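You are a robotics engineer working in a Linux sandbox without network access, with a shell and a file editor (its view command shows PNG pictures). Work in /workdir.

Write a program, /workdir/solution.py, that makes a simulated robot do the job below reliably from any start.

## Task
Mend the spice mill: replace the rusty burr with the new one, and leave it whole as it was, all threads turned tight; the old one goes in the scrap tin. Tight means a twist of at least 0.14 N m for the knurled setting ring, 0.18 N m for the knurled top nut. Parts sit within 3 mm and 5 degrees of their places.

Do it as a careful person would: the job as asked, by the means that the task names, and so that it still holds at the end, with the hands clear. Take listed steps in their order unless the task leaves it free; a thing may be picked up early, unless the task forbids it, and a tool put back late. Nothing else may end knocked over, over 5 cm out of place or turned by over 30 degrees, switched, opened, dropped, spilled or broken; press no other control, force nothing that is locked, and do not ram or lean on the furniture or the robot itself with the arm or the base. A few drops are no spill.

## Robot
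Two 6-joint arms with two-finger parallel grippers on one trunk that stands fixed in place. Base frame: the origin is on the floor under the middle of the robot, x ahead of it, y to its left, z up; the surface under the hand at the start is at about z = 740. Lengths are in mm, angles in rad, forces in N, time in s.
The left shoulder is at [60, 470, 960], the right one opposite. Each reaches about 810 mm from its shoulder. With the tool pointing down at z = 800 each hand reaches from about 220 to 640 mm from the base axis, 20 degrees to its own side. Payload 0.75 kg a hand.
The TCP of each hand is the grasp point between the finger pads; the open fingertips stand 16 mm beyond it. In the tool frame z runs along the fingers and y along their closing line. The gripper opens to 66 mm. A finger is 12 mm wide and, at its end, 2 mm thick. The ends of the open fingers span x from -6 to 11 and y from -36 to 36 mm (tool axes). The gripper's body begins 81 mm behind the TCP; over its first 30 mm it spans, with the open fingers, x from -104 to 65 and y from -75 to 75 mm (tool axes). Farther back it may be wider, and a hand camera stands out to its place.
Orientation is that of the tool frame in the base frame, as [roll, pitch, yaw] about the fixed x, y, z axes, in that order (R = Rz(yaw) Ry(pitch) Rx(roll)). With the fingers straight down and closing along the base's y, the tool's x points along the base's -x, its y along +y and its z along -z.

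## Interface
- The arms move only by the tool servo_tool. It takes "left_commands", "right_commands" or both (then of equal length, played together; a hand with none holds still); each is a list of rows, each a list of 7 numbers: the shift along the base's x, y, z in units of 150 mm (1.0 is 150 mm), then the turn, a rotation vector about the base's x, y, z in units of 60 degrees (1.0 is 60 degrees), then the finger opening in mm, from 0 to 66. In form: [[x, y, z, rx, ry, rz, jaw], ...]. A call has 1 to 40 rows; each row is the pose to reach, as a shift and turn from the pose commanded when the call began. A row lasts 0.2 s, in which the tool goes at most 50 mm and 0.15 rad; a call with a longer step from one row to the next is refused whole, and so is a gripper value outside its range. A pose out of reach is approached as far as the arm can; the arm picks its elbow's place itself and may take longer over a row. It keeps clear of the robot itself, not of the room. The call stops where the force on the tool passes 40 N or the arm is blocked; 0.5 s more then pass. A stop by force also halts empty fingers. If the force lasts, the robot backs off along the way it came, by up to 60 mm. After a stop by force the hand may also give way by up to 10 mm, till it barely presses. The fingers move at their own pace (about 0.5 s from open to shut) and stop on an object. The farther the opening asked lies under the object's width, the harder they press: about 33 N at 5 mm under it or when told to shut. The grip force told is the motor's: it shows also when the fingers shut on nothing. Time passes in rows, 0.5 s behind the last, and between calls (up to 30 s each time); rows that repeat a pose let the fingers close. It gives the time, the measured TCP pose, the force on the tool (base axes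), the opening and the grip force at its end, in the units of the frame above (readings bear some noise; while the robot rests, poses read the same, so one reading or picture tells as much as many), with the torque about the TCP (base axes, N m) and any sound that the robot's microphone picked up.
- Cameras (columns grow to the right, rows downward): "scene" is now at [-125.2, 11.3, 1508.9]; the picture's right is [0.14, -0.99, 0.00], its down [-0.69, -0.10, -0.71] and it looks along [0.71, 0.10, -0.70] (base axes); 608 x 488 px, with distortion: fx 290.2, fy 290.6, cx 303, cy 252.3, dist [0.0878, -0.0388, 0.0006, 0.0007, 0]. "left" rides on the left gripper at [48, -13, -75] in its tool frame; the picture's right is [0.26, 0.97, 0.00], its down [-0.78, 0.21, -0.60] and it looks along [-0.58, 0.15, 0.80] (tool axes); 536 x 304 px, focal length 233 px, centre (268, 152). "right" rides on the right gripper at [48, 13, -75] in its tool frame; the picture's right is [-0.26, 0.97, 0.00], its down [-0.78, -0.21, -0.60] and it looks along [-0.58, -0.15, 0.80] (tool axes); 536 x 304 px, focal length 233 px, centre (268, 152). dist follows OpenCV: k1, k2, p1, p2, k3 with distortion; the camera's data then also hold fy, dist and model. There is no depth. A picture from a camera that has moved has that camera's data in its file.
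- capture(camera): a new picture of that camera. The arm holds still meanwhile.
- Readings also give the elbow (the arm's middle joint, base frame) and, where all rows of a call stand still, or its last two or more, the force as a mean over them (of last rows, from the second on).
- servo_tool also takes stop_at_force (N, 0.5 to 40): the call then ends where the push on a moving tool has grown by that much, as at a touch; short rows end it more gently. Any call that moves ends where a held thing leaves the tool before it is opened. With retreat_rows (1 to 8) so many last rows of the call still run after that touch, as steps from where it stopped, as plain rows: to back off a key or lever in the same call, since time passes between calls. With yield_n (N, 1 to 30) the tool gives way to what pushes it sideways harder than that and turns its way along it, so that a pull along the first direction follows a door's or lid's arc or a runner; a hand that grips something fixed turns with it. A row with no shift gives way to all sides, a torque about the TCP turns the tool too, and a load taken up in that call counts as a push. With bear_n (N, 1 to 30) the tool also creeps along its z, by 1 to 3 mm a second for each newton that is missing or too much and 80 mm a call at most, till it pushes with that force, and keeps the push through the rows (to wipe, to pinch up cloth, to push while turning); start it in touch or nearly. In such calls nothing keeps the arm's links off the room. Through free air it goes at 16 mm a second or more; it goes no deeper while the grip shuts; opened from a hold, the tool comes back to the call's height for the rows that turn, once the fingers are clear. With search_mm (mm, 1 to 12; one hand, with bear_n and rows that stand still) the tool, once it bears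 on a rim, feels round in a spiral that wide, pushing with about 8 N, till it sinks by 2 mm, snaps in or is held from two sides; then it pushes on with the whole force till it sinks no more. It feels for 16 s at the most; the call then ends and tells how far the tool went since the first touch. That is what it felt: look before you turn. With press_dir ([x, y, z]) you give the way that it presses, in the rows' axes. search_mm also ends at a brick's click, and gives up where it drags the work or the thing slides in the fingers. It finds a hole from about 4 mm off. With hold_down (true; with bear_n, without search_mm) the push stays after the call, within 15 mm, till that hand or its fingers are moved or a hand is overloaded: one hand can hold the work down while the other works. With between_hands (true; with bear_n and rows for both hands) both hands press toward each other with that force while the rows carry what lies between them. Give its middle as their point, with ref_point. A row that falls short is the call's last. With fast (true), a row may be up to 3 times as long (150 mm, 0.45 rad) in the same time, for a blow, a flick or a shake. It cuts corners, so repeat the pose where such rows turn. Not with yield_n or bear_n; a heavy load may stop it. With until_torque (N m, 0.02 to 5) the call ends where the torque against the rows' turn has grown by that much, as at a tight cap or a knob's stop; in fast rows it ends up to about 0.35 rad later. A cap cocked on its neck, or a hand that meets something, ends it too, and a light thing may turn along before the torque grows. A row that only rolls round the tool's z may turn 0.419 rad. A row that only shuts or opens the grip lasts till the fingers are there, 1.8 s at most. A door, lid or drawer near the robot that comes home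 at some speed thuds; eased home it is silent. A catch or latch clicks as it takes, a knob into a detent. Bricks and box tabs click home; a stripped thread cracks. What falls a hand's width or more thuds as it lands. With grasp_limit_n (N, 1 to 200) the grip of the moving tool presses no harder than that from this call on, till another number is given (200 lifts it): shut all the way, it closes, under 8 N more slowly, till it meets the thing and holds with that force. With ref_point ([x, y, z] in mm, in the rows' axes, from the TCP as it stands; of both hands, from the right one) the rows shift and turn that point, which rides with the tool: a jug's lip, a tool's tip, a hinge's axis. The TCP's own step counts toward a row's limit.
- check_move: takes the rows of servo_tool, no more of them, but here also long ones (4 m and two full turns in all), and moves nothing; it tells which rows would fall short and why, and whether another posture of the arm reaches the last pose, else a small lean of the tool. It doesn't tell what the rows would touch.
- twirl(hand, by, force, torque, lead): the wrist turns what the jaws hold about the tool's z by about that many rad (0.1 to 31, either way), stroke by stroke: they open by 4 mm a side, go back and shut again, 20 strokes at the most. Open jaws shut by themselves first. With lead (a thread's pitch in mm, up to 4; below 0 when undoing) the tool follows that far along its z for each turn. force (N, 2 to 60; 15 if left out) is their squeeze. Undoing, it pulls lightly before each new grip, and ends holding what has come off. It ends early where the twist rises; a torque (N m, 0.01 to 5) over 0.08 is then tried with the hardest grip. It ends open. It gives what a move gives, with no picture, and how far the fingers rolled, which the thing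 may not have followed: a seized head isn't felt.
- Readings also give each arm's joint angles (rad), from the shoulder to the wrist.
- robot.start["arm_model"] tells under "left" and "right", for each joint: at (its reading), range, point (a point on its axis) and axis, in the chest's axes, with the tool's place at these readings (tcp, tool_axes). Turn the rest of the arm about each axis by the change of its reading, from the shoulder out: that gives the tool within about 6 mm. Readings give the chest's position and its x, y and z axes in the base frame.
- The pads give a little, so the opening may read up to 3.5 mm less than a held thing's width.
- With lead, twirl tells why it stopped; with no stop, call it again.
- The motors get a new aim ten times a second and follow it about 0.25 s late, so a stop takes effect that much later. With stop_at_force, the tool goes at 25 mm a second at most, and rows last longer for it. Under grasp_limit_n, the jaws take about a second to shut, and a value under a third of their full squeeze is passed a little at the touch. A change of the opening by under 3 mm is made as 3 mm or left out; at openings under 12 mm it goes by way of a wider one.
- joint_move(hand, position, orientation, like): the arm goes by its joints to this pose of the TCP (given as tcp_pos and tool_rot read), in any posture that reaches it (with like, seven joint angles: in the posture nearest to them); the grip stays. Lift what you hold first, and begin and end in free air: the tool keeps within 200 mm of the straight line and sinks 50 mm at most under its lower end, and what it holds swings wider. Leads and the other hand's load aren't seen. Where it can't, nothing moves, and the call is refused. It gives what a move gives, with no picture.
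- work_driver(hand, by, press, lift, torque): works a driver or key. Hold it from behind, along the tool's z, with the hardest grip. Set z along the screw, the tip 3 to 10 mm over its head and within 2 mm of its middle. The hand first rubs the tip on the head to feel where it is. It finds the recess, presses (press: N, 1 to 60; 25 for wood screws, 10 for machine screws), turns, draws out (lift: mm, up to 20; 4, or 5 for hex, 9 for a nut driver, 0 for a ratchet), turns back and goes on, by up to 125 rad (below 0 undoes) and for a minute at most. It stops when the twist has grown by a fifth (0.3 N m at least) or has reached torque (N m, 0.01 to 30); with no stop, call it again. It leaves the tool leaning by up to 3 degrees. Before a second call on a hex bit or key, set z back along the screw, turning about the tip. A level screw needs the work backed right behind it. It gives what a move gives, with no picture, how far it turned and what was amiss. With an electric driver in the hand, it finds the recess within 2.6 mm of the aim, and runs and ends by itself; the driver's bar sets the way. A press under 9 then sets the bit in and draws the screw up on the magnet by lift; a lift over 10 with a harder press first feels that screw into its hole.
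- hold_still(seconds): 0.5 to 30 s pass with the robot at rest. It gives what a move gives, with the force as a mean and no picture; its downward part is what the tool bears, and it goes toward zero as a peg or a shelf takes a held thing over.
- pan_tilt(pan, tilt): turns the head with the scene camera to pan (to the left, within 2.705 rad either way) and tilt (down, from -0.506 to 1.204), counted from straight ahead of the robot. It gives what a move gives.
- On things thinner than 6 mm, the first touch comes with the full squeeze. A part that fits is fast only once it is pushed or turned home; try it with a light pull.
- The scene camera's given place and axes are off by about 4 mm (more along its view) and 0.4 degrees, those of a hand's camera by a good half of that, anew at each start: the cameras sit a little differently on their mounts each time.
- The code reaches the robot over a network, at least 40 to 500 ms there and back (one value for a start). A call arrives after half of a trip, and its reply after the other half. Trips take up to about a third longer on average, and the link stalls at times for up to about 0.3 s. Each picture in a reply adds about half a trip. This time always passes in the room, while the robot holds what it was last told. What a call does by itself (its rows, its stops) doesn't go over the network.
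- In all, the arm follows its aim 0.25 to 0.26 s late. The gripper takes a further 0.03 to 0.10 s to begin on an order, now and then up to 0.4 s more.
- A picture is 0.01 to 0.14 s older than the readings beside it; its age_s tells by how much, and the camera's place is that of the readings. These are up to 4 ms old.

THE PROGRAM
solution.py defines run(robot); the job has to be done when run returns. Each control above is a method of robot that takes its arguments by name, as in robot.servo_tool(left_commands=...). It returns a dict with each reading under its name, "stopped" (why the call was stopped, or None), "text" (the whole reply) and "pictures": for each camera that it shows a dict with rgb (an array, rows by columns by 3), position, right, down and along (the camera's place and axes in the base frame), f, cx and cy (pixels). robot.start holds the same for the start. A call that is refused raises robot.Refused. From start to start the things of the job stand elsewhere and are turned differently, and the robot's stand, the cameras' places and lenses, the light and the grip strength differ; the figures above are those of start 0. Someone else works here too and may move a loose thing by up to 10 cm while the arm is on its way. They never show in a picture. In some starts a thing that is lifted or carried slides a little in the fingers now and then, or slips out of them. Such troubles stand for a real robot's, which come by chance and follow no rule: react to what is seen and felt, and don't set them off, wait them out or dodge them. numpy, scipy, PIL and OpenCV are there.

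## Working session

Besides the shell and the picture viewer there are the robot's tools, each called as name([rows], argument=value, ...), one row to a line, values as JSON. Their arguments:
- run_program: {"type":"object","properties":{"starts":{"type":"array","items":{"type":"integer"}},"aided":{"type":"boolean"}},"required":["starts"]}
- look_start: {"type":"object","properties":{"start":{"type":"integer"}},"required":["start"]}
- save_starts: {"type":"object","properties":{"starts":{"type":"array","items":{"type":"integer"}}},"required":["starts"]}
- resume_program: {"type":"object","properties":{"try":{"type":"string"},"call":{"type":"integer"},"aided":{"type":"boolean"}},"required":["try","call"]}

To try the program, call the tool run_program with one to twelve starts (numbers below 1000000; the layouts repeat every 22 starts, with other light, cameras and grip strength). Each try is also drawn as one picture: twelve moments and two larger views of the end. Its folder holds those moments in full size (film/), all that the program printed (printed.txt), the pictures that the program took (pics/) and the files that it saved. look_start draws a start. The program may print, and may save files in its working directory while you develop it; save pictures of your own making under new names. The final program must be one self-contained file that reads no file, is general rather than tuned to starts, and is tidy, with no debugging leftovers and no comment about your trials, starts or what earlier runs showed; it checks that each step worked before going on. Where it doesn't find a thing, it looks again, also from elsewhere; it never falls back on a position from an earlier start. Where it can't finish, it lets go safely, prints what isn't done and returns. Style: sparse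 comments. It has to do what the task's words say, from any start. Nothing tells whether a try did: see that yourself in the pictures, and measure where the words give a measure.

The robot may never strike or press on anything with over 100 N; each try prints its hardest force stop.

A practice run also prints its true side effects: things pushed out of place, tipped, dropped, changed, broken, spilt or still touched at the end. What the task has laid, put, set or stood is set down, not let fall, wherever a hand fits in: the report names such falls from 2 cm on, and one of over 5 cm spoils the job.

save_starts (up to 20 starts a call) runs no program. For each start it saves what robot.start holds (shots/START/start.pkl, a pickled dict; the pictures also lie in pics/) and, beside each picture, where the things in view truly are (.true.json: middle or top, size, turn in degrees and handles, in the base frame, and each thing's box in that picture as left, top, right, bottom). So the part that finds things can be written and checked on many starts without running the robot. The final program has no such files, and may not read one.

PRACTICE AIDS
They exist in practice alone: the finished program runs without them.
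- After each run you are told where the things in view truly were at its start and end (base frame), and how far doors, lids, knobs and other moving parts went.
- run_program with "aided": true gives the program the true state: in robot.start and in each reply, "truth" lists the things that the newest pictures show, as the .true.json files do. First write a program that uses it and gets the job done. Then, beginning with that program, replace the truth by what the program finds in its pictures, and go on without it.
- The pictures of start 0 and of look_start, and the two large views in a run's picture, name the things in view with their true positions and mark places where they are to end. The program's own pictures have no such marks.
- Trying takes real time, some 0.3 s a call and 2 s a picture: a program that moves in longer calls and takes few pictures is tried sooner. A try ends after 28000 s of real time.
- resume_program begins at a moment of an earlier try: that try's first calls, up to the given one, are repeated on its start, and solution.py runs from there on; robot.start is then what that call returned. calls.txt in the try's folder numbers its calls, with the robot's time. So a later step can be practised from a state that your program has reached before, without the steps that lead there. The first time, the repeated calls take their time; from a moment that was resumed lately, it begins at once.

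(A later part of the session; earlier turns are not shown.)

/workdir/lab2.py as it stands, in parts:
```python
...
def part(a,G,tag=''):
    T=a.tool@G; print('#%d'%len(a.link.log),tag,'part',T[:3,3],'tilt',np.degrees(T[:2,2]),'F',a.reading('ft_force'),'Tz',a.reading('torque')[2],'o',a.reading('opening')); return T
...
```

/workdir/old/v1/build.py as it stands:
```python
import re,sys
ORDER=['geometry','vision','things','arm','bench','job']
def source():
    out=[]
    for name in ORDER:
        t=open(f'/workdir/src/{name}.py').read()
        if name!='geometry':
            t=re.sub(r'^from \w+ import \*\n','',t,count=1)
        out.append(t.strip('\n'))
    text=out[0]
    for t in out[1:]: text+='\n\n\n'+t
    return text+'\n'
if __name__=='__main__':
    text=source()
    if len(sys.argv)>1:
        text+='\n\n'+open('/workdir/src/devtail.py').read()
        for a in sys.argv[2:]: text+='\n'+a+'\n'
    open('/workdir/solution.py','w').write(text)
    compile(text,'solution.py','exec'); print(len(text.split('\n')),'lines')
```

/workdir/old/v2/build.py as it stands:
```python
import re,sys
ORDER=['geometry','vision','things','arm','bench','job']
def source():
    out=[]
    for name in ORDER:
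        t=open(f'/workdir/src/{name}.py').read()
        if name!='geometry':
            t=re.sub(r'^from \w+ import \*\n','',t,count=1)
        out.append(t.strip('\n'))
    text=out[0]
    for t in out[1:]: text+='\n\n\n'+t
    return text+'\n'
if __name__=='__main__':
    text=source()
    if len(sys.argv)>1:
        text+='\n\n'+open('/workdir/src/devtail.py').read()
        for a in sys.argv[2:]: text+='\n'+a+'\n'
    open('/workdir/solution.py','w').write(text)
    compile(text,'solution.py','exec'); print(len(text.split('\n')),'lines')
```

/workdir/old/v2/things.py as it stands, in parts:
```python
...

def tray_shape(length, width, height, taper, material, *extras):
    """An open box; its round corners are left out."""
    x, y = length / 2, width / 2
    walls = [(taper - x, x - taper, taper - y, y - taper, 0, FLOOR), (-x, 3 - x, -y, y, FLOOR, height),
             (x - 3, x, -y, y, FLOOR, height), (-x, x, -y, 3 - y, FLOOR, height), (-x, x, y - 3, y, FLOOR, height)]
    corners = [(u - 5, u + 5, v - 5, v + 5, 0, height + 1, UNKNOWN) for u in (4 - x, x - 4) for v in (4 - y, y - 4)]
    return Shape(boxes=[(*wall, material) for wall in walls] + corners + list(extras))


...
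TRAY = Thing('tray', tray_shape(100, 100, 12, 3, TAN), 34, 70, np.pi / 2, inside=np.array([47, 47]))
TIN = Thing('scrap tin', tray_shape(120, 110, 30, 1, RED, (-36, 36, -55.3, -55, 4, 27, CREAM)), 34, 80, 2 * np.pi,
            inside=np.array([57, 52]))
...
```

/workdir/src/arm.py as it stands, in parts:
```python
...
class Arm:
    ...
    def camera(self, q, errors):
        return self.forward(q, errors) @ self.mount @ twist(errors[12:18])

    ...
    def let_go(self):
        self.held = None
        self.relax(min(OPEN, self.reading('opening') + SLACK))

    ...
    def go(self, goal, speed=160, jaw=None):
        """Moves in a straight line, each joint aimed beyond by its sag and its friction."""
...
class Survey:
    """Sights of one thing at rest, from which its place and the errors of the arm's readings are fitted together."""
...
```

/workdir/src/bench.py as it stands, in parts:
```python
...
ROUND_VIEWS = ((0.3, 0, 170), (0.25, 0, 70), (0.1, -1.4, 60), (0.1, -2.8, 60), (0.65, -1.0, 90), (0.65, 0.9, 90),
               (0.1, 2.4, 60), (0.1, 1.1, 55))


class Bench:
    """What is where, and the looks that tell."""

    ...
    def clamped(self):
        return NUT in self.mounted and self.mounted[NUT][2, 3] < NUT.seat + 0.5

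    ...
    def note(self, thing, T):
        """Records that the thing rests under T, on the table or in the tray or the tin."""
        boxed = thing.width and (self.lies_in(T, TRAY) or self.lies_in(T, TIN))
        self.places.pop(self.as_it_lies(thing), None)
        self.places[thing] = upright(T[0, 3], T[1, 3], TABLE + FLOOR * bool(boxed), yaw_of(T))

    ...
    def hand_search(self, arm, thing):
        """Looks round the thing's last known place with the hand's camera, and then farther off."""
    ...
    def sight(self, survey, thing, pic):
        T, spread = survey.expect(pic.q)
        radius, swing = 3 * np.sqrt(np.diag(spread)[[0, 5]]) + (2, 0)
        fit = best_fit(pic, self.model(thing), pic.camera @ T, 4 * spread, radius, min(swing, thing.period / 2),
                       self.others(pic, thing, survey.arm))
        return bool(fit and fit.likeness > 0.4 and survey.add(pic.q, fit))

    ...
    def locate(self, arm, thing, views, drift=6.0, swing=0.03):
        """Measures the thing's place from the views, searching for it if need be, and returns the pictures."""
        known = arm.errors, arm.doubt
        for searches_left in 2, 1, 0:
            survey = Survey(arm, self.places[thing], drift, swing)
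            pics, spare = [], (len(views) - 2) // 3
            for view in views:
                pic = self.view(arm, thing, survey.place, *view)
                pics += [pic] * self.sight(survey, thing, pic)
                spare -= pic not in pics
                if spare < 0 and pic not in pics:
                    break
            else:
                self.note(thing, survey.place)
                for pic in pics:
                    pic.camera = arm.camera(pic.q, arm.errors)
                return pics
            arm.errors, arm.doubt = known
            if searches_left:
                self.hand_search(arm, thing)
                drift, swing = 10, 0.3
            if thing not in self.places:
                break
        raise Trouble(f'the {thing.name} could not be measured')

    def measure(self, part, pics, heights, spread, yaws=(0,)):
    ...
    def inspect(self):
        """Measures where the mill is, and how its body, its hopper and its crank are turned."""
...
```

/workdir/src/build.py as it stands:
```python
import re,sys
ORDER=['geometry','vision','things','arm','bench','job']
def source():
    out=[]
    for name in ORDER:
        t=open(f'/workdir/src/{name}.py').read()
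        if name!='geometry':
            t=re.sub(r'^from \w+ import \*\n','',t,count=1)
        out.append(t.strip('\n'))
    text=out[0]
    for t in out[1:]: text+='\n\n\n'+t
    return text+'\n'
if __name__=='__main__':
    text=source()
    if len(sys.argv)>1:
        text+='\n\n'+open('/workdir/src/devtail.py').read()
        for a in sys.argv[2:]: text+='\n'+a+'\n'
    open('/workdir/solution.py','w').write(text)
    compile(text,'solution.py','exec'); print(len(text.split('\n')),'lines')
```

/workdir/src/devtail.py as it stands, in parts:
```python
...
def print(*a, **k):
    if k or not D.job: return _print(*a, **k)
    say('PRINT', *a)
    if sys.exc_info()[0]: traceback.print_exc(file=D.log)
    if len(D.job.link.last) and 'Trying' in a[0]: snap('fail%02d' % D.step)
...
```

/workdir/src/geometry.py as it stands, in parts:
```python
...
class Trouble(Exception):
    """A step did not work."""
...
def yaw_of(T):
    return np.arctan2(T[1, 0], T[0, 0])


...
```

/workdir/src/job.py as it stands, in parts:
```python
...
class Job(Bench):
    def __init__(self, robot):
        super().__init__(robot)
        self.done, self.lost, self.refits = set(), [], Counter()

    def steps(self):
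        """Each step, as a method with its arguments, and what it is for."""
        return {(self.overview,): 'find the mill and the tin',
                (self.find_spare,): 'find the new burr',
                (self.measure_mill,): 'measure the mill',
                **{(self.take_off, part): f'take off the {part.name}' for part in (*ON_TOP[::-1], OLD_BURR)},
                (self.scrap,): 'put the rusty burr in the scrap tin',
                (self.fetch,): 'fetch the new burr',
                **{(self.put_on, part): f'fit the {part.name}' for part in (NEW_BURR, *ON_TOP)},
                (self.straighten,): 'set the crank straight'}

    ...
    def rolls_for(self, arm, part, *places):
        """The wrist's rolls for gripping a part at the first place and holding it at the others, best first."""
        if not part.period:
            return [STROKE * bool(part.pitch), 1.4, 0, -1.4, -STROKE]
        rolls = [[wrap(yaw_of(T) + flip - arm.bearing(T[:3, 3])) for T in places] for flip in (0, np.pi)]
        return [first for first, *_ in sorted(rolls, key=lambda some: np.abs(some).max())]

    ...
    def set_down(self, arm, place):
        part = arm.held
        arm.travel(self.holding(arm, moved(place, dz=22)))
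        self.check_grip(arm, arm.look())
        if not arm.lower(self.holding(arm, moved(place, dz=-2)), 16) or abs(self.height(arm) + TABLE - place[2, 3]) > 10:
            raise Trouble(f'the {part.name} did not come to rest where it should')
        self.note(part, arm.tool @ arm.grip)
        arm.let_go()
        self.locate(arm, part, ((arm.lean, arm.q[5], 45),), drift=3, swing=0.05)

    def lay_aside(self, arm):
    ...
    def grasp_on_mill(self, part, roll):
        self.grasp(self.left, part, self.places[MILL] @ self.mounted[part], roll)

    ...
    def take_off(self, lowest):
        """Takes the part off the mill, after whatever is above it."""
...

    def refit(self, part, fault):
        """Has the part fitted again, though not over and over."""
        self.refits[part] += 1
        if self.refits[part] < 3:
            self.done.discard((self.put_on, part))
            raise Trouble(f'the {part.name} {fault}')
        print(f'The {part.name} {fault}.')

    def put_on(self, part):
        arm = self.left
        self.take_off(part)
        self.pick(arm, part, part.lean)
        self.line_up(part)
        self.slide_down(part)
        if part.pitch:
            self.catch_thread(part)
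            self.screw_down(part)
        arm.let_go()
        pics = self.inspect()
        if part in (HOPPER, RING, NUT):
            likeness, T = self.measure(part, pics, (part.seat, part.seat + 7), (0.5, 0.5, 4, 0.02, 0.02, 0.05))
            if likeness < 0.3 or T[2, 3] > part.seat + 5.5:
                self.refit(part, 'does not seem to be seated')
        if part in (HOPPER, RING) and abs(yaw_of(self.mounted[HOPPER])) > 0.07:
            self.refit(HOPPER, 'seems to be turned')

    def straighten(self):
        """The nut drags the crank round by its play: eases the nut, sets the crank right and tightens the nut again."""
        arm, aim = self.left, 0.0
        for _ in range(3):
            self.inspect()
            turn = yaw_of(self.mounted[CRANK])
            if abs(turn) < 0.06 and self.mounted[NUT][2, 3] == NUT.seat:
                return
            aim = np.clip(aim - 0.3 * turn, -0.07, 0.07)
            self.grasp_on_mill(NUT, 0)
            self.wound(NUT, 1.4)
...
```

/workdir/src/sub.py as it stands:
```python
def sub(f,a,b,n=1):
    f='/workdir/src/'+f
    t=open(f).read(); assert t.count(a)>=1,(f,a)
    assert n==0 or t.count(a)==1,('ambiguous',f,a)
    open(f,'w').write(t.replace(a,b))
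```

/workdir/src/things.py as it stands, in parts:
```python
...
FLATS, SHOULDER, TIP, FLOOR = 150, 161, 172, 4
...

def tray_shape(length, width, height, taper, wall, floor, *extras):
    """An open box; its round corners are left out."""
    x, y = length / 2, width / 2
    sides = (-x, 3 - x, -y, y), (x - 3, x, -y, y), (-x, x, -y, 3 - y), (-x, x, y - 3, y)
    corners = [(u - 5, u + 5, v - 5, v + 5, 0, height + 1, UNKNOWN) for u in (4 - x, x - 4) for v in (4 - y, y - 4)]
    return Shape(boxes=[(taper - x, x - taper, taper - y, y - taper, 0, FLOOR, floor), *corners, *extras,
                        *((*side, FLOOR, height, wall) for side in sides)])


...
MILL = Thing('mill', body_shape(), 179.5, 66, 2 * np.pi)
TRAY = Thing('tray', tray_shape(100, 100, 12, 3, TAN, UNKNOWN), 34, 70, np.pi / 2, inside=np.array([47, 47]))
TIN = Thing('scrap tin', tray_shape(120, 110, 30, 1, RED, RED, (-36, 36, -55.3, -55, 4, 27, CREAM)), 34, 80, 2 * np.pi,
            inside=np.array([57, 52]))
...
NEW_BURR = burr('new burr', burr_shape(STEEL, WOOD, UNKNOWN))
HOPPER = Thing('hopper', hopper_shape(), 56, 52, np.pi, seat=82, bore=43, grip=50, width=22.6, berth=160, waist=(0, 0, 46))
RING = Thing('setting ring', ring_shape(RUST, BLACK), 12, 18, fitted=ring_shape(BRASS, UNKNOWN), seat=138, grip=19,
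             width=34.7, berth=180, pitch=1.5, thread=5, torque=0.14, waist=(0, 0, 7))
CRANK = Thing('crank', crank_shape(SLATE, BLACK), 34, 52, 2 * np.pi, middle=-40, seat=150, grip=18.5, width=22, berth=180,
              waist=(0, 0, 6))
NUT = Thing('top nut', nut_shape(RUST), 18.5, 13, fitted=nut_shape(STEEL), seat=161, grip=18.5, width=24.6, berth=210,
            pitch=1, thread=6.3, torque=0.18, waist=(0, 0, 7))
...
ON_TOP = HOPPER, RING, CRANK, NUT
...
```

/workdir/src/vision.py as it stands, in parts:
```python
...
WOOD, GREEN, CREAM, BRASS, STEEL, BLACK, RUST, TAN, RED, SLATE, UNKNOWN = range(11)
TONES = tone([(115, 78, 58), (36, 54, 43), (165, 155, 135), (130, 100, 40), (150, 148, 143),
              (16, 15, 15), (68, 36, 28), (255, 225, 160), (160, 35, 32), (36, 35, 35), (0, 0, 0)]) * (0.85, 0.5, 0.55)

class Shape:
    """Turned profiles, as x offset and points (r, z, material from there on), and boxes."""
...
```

```bash
cd /workdir/src; python - <<'EOF'
from sub import sub
sub('vision.py','(255, 225, 160)','(200, 160, 100)')
sub('things.py','def tray_shape(length, width, height, taper, wall, floor, *extras):','def tray_shape(length, width, height, taper, material, *extras):')
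sub('things.py','''    sides = (-x, 3 - x, -y, y), (x - 3, x, -y, y), (-x, x, -y, 3 - y), (-x, x, y - 3, y)
''','''    walls = [(taper - x, x - taper, taper - y, y - taper, 0, FLOOR), (-x, 3 - x, -y, y, FLOOR, height),
             (x - 3, x, -y, y, FLOOR, height), (-x, x, -y, 3 - y, FLOOR, height), (-x, x, y - 3, y, FLOOR, height)]
''')
sub('things.py','''    return Shape(boxes=[(taper - x, x - taper, taper - y, y - taper, 0, FLOOR, floor), *corners, *extras,
                        *((*side, FLOOR, height, wall) for side in sides)])
''','''    return Shape(boxes=[(*wall, material) for wall in walls] + corners + list(extras))
''')
sub('things.py','TAN, UNKNOWN)','TAN)')
sub('things.py','1, RED, RED, (','1, RED, (')
sub('bench.py','''        for searches_left in 2, 1, 0:
            survey = Survey(arm, self.places[thing], drift, swing)
            pics, spare = [], (len(views) - 2) // 3
            for view in views:
                pic = self.view(arm, thing, survey.place, *view)
                pics += [pic] * self.sight(survey, thing, pic)
                spare -= pic not in pics
                if spare < 0 and pic not in pics:
                    break
            else:
                self.note(thing, survey.place)
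                for pic in pics:
                    pic.camera = arm.camera(pic.q, arm.errors)
                return pics
            arm.errors, arm.doubt = known
            if searches_left:
                self.hand_search(arm, thing)
                drift, swing = 10, 0.3
            if thing not in self.places:
                break
        raise Trouble(f'the {thing.name} could not be measured')
''','''        for sidestep in SIDESTEPS:
            survey, pics, missed = Survey(arm, self.places[thing], drift, swing), [], 0
            for lean, roll, distance in views:
                for view in (lean, roll), (lean + sidestep[0], roll - sidestep[1] * np.copysign(1, roll)):
                    pic = self.view(arm, thing, survey.place, *view, distance)
                    if self.sight(survey, thing, pic):
                        pics.append(pic)
                        break
                else:
                    missed += 1
                    if missed > len(pics) / 2:
                        break
            else:
                self.note(thing, survey.place)
                for pic in pics:
                    pic.camera = arm.camera(pic.q, arm.errors)
                return pics
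            arm.errors, arm.doubt, drift, swing = *known, 10, 0.3
            if sidestep != SIDESTEPS[-1]:
                self.hand_search(arm, thing)
            if thing not in self.places:
                break
        raise Trouble(f'the {thing.name} could not be measured')
''')
sub('bench.py','''               (0.1, 2.4, 60), (0.1, 1.1, 55))
''','''               (0.1, 2.4, 60), (0.1, 1.1, 55))

# Changes of lean and roll for another look, as where glare hides a thing.
SIDESTEPS = (0.2, 0.7), (0.35, -0.6), (0, 1.5)
''')
sub('job.py','''                **{(self.put_on, part): f'fit the {part.name}' for part in (NEW_BURR, *ON_TOP)},
                (self.straighten,): 'set the crank straight'}''','''                **{(self.put_on, part): f'fit the {part.name}' for part in (NEW_BURR, HOPPER)},
                (self.align_hopper,): 'set the hopper straight',
                **{(self.put_on, part): f'fit the {part.name}' for part in ON_TOP[1:]},
                (self.align_crank,): 'set the crank straight'}''')
sub('job.py','''    def refit(self, part, fault):
        """Has the part fitted again, though not over and over."""
        self.refits[part] += 1
        if self.refits[part] < 3:
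            self.done.discard((self.put_on, part))
            raise Trouble(f'the {part.name} {fault}')
        print(f'The {part.name} {fault}.')
''','''    def redo(self, step, fault):
        """Has a step done again, though not over and over."""
        self.doubts[step] += 1
        if self.doubts[step] < 4:
            self.done.discard(step)
            raise Trouble(fault)
        print(f'Left as it is: {fault}.')
''')
sub('job.py','self.done, self.lost, self.refits =','self.done, self.lost, self.doubts =')
sub('job.py','''                self.refit(part, 'does not seem to be seated')
        if part in (HOPPER, RING) and abs(yaw_of(self.mounted[HOPPER])) > 0.07:
            self.refit(HOPPER, 'seems to be turned')

    def straighten(self):
        """The nut drags the crank round by its play: eases the nut, sets the crank right and tightens the nut again."""
        arm, aim = self.left, 0.0
        for _ in range(3):
            self.inspect()
            turn = yaw_of(self.mounted[CRANK])
            if abs(turn) < 0.06 and self.mounted[NUT][2, 3] == NUT.seat:
                return
            aim = np.clip(aim - 0.3 * turn, -0.07, 0.07)
''','''                self.redo((self.put_on, part), f'the {part.name} does not seem to be seated')
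        if part is RING and abs(yaw_of(self.mounted[HOPPER])) > 0.07:
            self.redo((self.align_hopper,), 'the hopper seems to be turned')

    def align_hopper(self):
        arm = self.left
        self.take_off(RING)
        for _ in range(4):
            turn = yaw_of(self.mounted[HOPPER])
            if abs(turn) < 0.04:
                return
            self.grasp_on_mill(HOPPER, self.rolls_for(arm, HOPPER, self.places[MILL] @ self.mounted[HOPPER])[0])
            arm.go(arm.q - np.r_[[0] * 5, yaw_of(inv(self.places[MILL]) @ arm.tool @ arm.grip)])
            arm.let_go()
            self.inspect()

    def align_crank(self):
        """The nut drags the crank round by its play: eases the nut, sets the crank right and tightens the nut again."""
        arm, aim = self.left, 0.0
        for tries_left in range(4, -1, -1):
            turn = yaw_of(self.mounted[CRANK])
            if self.clamped and abs(turn) < 0.06:
                return
            if self.clamped and not tries_left:
                return print('Left as it is: the crank seems to be askew.')
            aim = np.clip(aim - 0.3 * turn, -0.07, 0.07)
''')
sub('job.py','''            arm.let_go()
        raise Trouble('the crank stays askew')
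''','''            arm.let_go()
            self.inspect()
''')
EOF
sed -n '/def align_hopper/,/# When a step/p' job.py
```

```text
    def align_hopper(self):
        arm = self.left
        self.take_off(RING)
        for _ in range(4):
            turn = yaw_of(self.mounted[HOPPER])
            if abs(turn) < 0.04:
                return
            self.grasp_on_mill(HOPPER, self.rolls_for(arm, HOPPER, self.places[MILL] @ self.mounted[HOPPER])[0])
            arm.go(arm.q - np.r_[[0] * 5, yaw_of(inv(self.places[MILL]) @ arm.tool @ arm.grip)])
            arm.let_go()
            self.inspect()

    def align_crank(self):
        """The nut drags the crank round by its play: eases the nut, sets the crank right and tightens the nut again."""
        arm, aim = self.left, 0.0
        for tries_left in range(4, -1, -1):
            turn = yaw_of(self.mounted[CRANK])
            if self.clamped and abs(turn) < 0.06:
                return
            if self.clamped and not tries_left:
                return print('Left as it is: the crank seems to be askew.')
            aim = np.clip(aim - 0.3 * turn, -0.07, 0.07)
            self.grasp_on_mill(NUT, 0)
            self.wound(NUT, 1.4)
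            arm.roll(1.4)
            arm.let_go()
            knob = self.on_mill(CRANK.seat) @ upright(0, 0, 0, aim) @ pose((-80, 0, 24))
            goal = arm.stance(knob[:3, 3], 0, self.rolls_for(arm, CRANK, knob)[0], (2.5, 0, 10))
            arm.travel(goal, jaw=56)
            arm.settle(goal, (0, 0, 10))
            arm.relax(jaw=0)
            arm.relax(jaw=56)
            self.grasp_on_mill(NUT, STROKE)
            self.screw_down(NUT)
            arm.let_go()
            self.inspect()

    # When a step fails
```

```bash
cd /workdir/src; python - <<'EOF'
from sub import sub
sub('bench.py','NUT.seat + 0.5','NUT.seat + 0.1')
sub('job.py','''        for _ in range(4):
            turn = yaw_of(self.mounted[HOPPER])
            if abs(turn) < 0.04:
                return
''','''        for _ in range(4):
            self.inspect()
            if abs(yaw_of(self.mounted[HOPPER])) < 0.04:
                return
''')
sub('job.py','''            arm.let_go()
            self.inspect()

    def align_crank''','''            arm.let_go()

    def align_crank''')
sub('job.py','''            arm.let_go()
            self.inspect()

    # When''','''            arm.let_go()

    # When''')
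sub('job.py','''            turn = yaw_of(self.mounted[CRANK])
            if self.clamped and abs''','''            self.inspect()
            turn = yaw_of(self.mounted[CRANK])
            if self.clamped and abs''')
sub('job.py',"""                return print('Left as it is: the crank seems to be askew.')
""","""                return self.redo((self.align_crank,), 'the crank seems to be askew')
""")
sub('job.py','for tries_left in range(4, -1, -1):','for tries_left in 2, 1, 0:')
sub('job.py',"""            if self.clamped and not tries_left:
""","""            if not tries_left:
""")
EOF
ls /workdir/runs/036_start42/snap*step11*; cd ..; python src/build.py dev "RESUME='/workdir/runs/036_start42/snap_0445_step11.pkl'" "Job.doubts=Counter()"
```

```text
/workdir/runs/036_start42/snap_0445_step11.pkl
1758 lines
```

resume_program(try="036_start42", call=445, aided=true)

```text
start 42: the program ran to its end; ended at 1237 s after 283 calls; force stops 0; side effects: none; picture: runs/037_start42/film.png
truly, at the start (base frame, mm): spice mill body middle [460.0, 74.0, 826.0], turned -118.0 degrees; new burr middle [435.0, -139.0, 761.0], turned -92.0 degrees; mill hopper middle [461.0, 74.0, 850.0], turned -118.0 degrees; mill crank middle [480.0, 109.0, 907.0], turned -118.0 degrees; knurled setting ring middle [461.0, 74.0, 884.0], turned -118.0 degrees; knurled top nut middle [461.0, 74.0, 910.0], turned -118.0 degrees; rusty burr middle [461.0, 74.0, 827.0], turned -118.0 degrees; scrap tin top [658.0, -183.0, 744.0], turned -64.0 degrees; spare part tray middle [435.0, -139.0, 746.0], turned -92.0 degrees
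truly, at the end (base frame, mm): spice mill body middle [456.0, 73.0, 826.0], turned -122.0 degrees; new burr middle [456.0, 73.0, 827.0], turned -71.0 degrees; mill hopper middle [456.0, 72.0, 850.0], turned -123.0 degrees; mill crank middle [479.0, 106.0, 907.0], turned -124.0 degrees; knurled setting ring middle [457.0, 73.0, 884.0], turned 23.0 degrees; knurled top nut middle [457.0, 73.0, 910.0], turned 144.0 degrees; rusty burr middle [663.0, -180.0, 761.0], turned 172.0 degrees; scrap tin top [658.0, -183.0, 744.0], turned -64.0 degrees; small yellow t-shirt middle [612.0, 491.0, 774.0], its own corners (two of the hem, then the upper outer ends) [[612.0, 422.0, 742.0], [612.0, 479.0, 741.0], [706.0, 520.0, 741.0], [530.0, 432.0, 745.0]], the middle of its top edge [617.0, 582.0, 741.0], 21% lying open; spare part tray middle [435.0, -139.0, 746.0], turned -92.0 degrees
#728 1237s PRINT The mill is mended.
```

```bash
cd /workdir/src; cat /workdir/runs/037_start42/out.txt | cut -c1-200 | grep -v "located mill"
```

```text
#445 743s == step 11 fit the hopper wall 843
#451 752s located hopper [376.7 399.0 740.0] yaw -86.8 tilt 0.0 TRUE#451 [369.0, 396.0] foot 740.0 yaw -86.0 tilt 0 
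#461 768s grip hopper shift [0.51 0.29 0.81] turn [0.36 0.61 0.1 ] now [464.3 77.3 894.3] yaw -119.7 tilt 1.0 TRUE#461 [458.0, 76.0] foot 896.0 yaw -119.0 tilt 1
#461 768s held sight mill like 0.76 [465.2 75.7 740.0] yaw -119.8 tilt 0.0
#467 777s slid down hopper height error 1.8 F [ 1.  -0.2 11.6]
#474 786s measure hopper like 0.80 [-0.0 0.1 81.8] yaw -1.0 tilt 0.1 TRUE#474 [461.0, 73.0] foot 822.0 yaw -124.0 tilt 0
#477 794s inspected [464.8 75.2 740.0] yaw -118.5 tilt 0.0 hopper -5.8 match 0.80 TRUE#477 [460.0, 74.0] foot 740.0 yaw -118.0 tilt 0 rel opper -6
#477 794s measure hopper like 0.80 [0.0 0.2 81.7] yaw -5.7 tilt 0.2 TRUE#477 [461.0, 73.0] foot 822.0 yaw -124.0 tilt 0
#477 794s == step 12 set the hopper straight wall 907
#483 803s measure hopper like 0.80 [-0.0 0.0 82.0] yaw -5.9 tilt 0.1 TRUE#483 [461.0, 73.0] foot 822.0 yaw -124.0 tilt 0
#486 810s inspected [464.5 75.1 740.0] yaw -119.3 tilt 0.0 hopper -5.0 match 0.87 TRUE#486 [460.0, 74.0] foot 740.0 yaw -118.0 tilt 0 rel opper -6
#501 833s measure hopper like 0.81 [-0.0 0.1 82.0] yaw -4.3 tilt 0.1 TRUE#501 [460.0, 73.0] foot 822.0 yaw -120.0 tilt 0
#504 841s inspected [464.1 74.8 740.0] yaw -119.8 tilt 0.0 hopper -0.6 match 0.83 TRUE#504 [460.0, 74.0] foot 740.0 yaw -118.0 tilt 0 rel opper -2
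#504 841s == step 13 fit the setting ring wall 964
#510 849s located setting ring [298.7 -0.5 740.0] yaw 167.5 tilt 0.0 TRUE#510 [295.0, -4.0] foot 740.0 yaw 4.0 tilt 0 
#520 864s grip setting ring shift [ 0.27 -0.13  0.72] turn [ 0.15  0.29 -0.  ] now [465.5 74.0 944.0] yaw -174.0 tilt 1.3 TRUE#520 [460.0, 74.0] foot 944.0 yaw 28.0 tilt 1
#520 864s held sight mill like 0.70 [464.6 74.8 740.0] yaw -119.8 tilt 0.0
#525 872s slid down setting ring height error -1.4 F [-2.3  2.5  4.6]
#528 878s loose False
#559 938s tighten setting ring True (np.float64(0.04),)
#559 938s screwed setting ring left 0.0
#566 947s measure hopper like 0.82 [-0.0 -0.1 82.0] yaw -1.5 tilt 0.1 TRUE#566 [457.0, 72.0] foot 822.0 yaw -123.0 tilt 0
#569 955s inspected [461.0 73.7 740.0] yaw -122.7 tilt 0.0 hopper -0.9 match 0.83 TRUE#569 [457.0, 73.0] foot 740.0 yaw -121.0 tilt 0 rel opper -2  ring 144
#569 955s measure setting ring like 0.54 [-0.2 -0.2 140.0] yaw 0.0 tilt 0.2 TRUE#569 [457.0, 73.0] foot 878.0 yaw 23.0 tilt 0
#569 955s == step 14 fit the crank wall 1138
#575 963s located crank [502.2 252.3 740.0] yaw -96.7 tilt 0.0 TRUE#575 [502.0, 289.0] foot 740.0 yaw -96.0 tilt 0 
#586 978s grip crank shift [-0.04  0.17 -0.2 ] turn [ 0.03  8.78 -0.4 ] now [462.8 71.1 947.5] yaw -122.8 tilt 8.5 TRUE#586 [477.0, 102.0] foot 947.0 yaw -124.0 tilt 1
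#586 978s held sight mill like 0.87 [461.4 74.1 739.9] yaw -122.7 tilt 0.0
#592 988s blocked at 170.4
#594 994s feel True height 160.4
#595 996s blocked at 159.7
#597 1000s feel True height 150.0
#598 1001s slid down crank height error -0.1 F [-0.1  1.4  6.6]
#605 1010s measure hopper like 0.82 [-0.1 -0.1 82.1] yaw -0.9 tilt 0.1 TRUE#605 [457.0, 72.0] foot 822.0 yaw -123.0 tilt 0
#608 1018s inspected [461.1 74.1 740.0] yaw -122.5 tilt 0.0 hopper -1.2 crank -0.3 match 0.89 TRUE#608 [457.0, 73.0] foot 740.0 yaw -121.0 tilt 0 rel opper -2  ring 144 crank -2
#608 1018s == step 15 fit the top nut wall 1230
#613 1024s located top nut [377.6 265.2 740.0] yaw -161.2 tilt 0.0 TRUE#613 [372.0, 263.0] foot 740.0 yaw -162.0 tilt 0 
#621 1036s grip top nut shift [ 2.84 -0.1   0.26] turn [-0.04  0.11  0.  ] now [462.2 71.6 943.9] yaw -173.1 tilt 0.5 TRUE#621 [456.0, 72.0] foot 943.0 yaw -174.0 tilt 1
#621 1036s held sight mill like 0.69 [461.4 74.0 740.0] yaw -122.4 tilt 0.0
#626 1044s blocked at 171.1
#628 1054s feel True height 166.6
#630 1057s slid down top nut height error -0.8 F [ 3.3 -4.1  8.2]
#633 1063s loose False
#702 1192s tighten top nut True (np.float64(0.06166666666666667),)
#702 1192s screwed top nut left 0.0
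#710 1203s measure hopper like 0.83 [-0.2 -0.0 82.1] yaw -0.4 tilt 0.1 TRUE#710 [456.0, 72.0] foot 822.0 yaw -123.0 tilt 0
#710 1203s measure crank like 0.90 [-0.1 0.0 150.0] yaw -0.3 tilt 0.0 TRUE#710 [479.0, 106.0] foot 890.0 yaw -124.0 tilt 0
#713 1211s inspected [460.4 73.6 740.0] yaw -122.7 tilt 0.0 hopper -1.6 crank -1.4 match 0.89 TRUE#713 [456.0, 73.0] foot 740.0 yaw -122.0 tilt 0 rel opper -1  ring 145 crank -2 p nut -94
#713 1211s measure top nut like 0.64 [-0.2 -0.2 162.0] yaw -0.0 tilt 0.2 TRUE#713 [457.0, 73.0] foot 901.0 yaw 144.0 tilt 0
#713 1211s == step 16 set the crank straight wall 1574
#719 1220s measure hopper like 0.81 [-0.1 -0.0 82.2] yaw -1.3 tilt 0.1 TRUE#719 [456.0, 72.0] foot 822.0 yaw -123.0 tilt 0
#719 1220s measure crank like 0.89 [-0.1 0.0 150.1] yaw -1.5 tilt 0.0 TRUE#719 [479.0, 106.0] foot 890.0 yaw -124.0 tilt 0
#722 1229s inspected [460.5 73.7 740.0] yaw -122.4 tilt 0.0 hopper -1.8 crank -2.1 match 0.88 TRUE#722 [456.0, 73.0] foot 740.0 yaw -122.0 tilt 0 rel opper -1  ring 145 crank -2 p nut -94
#728 1237s PRINT The mill is mended.
#728 1237s end, wall 1602
```

```bash
cd /workdir; python src/build.py dev
```

```text
1754 lines
```

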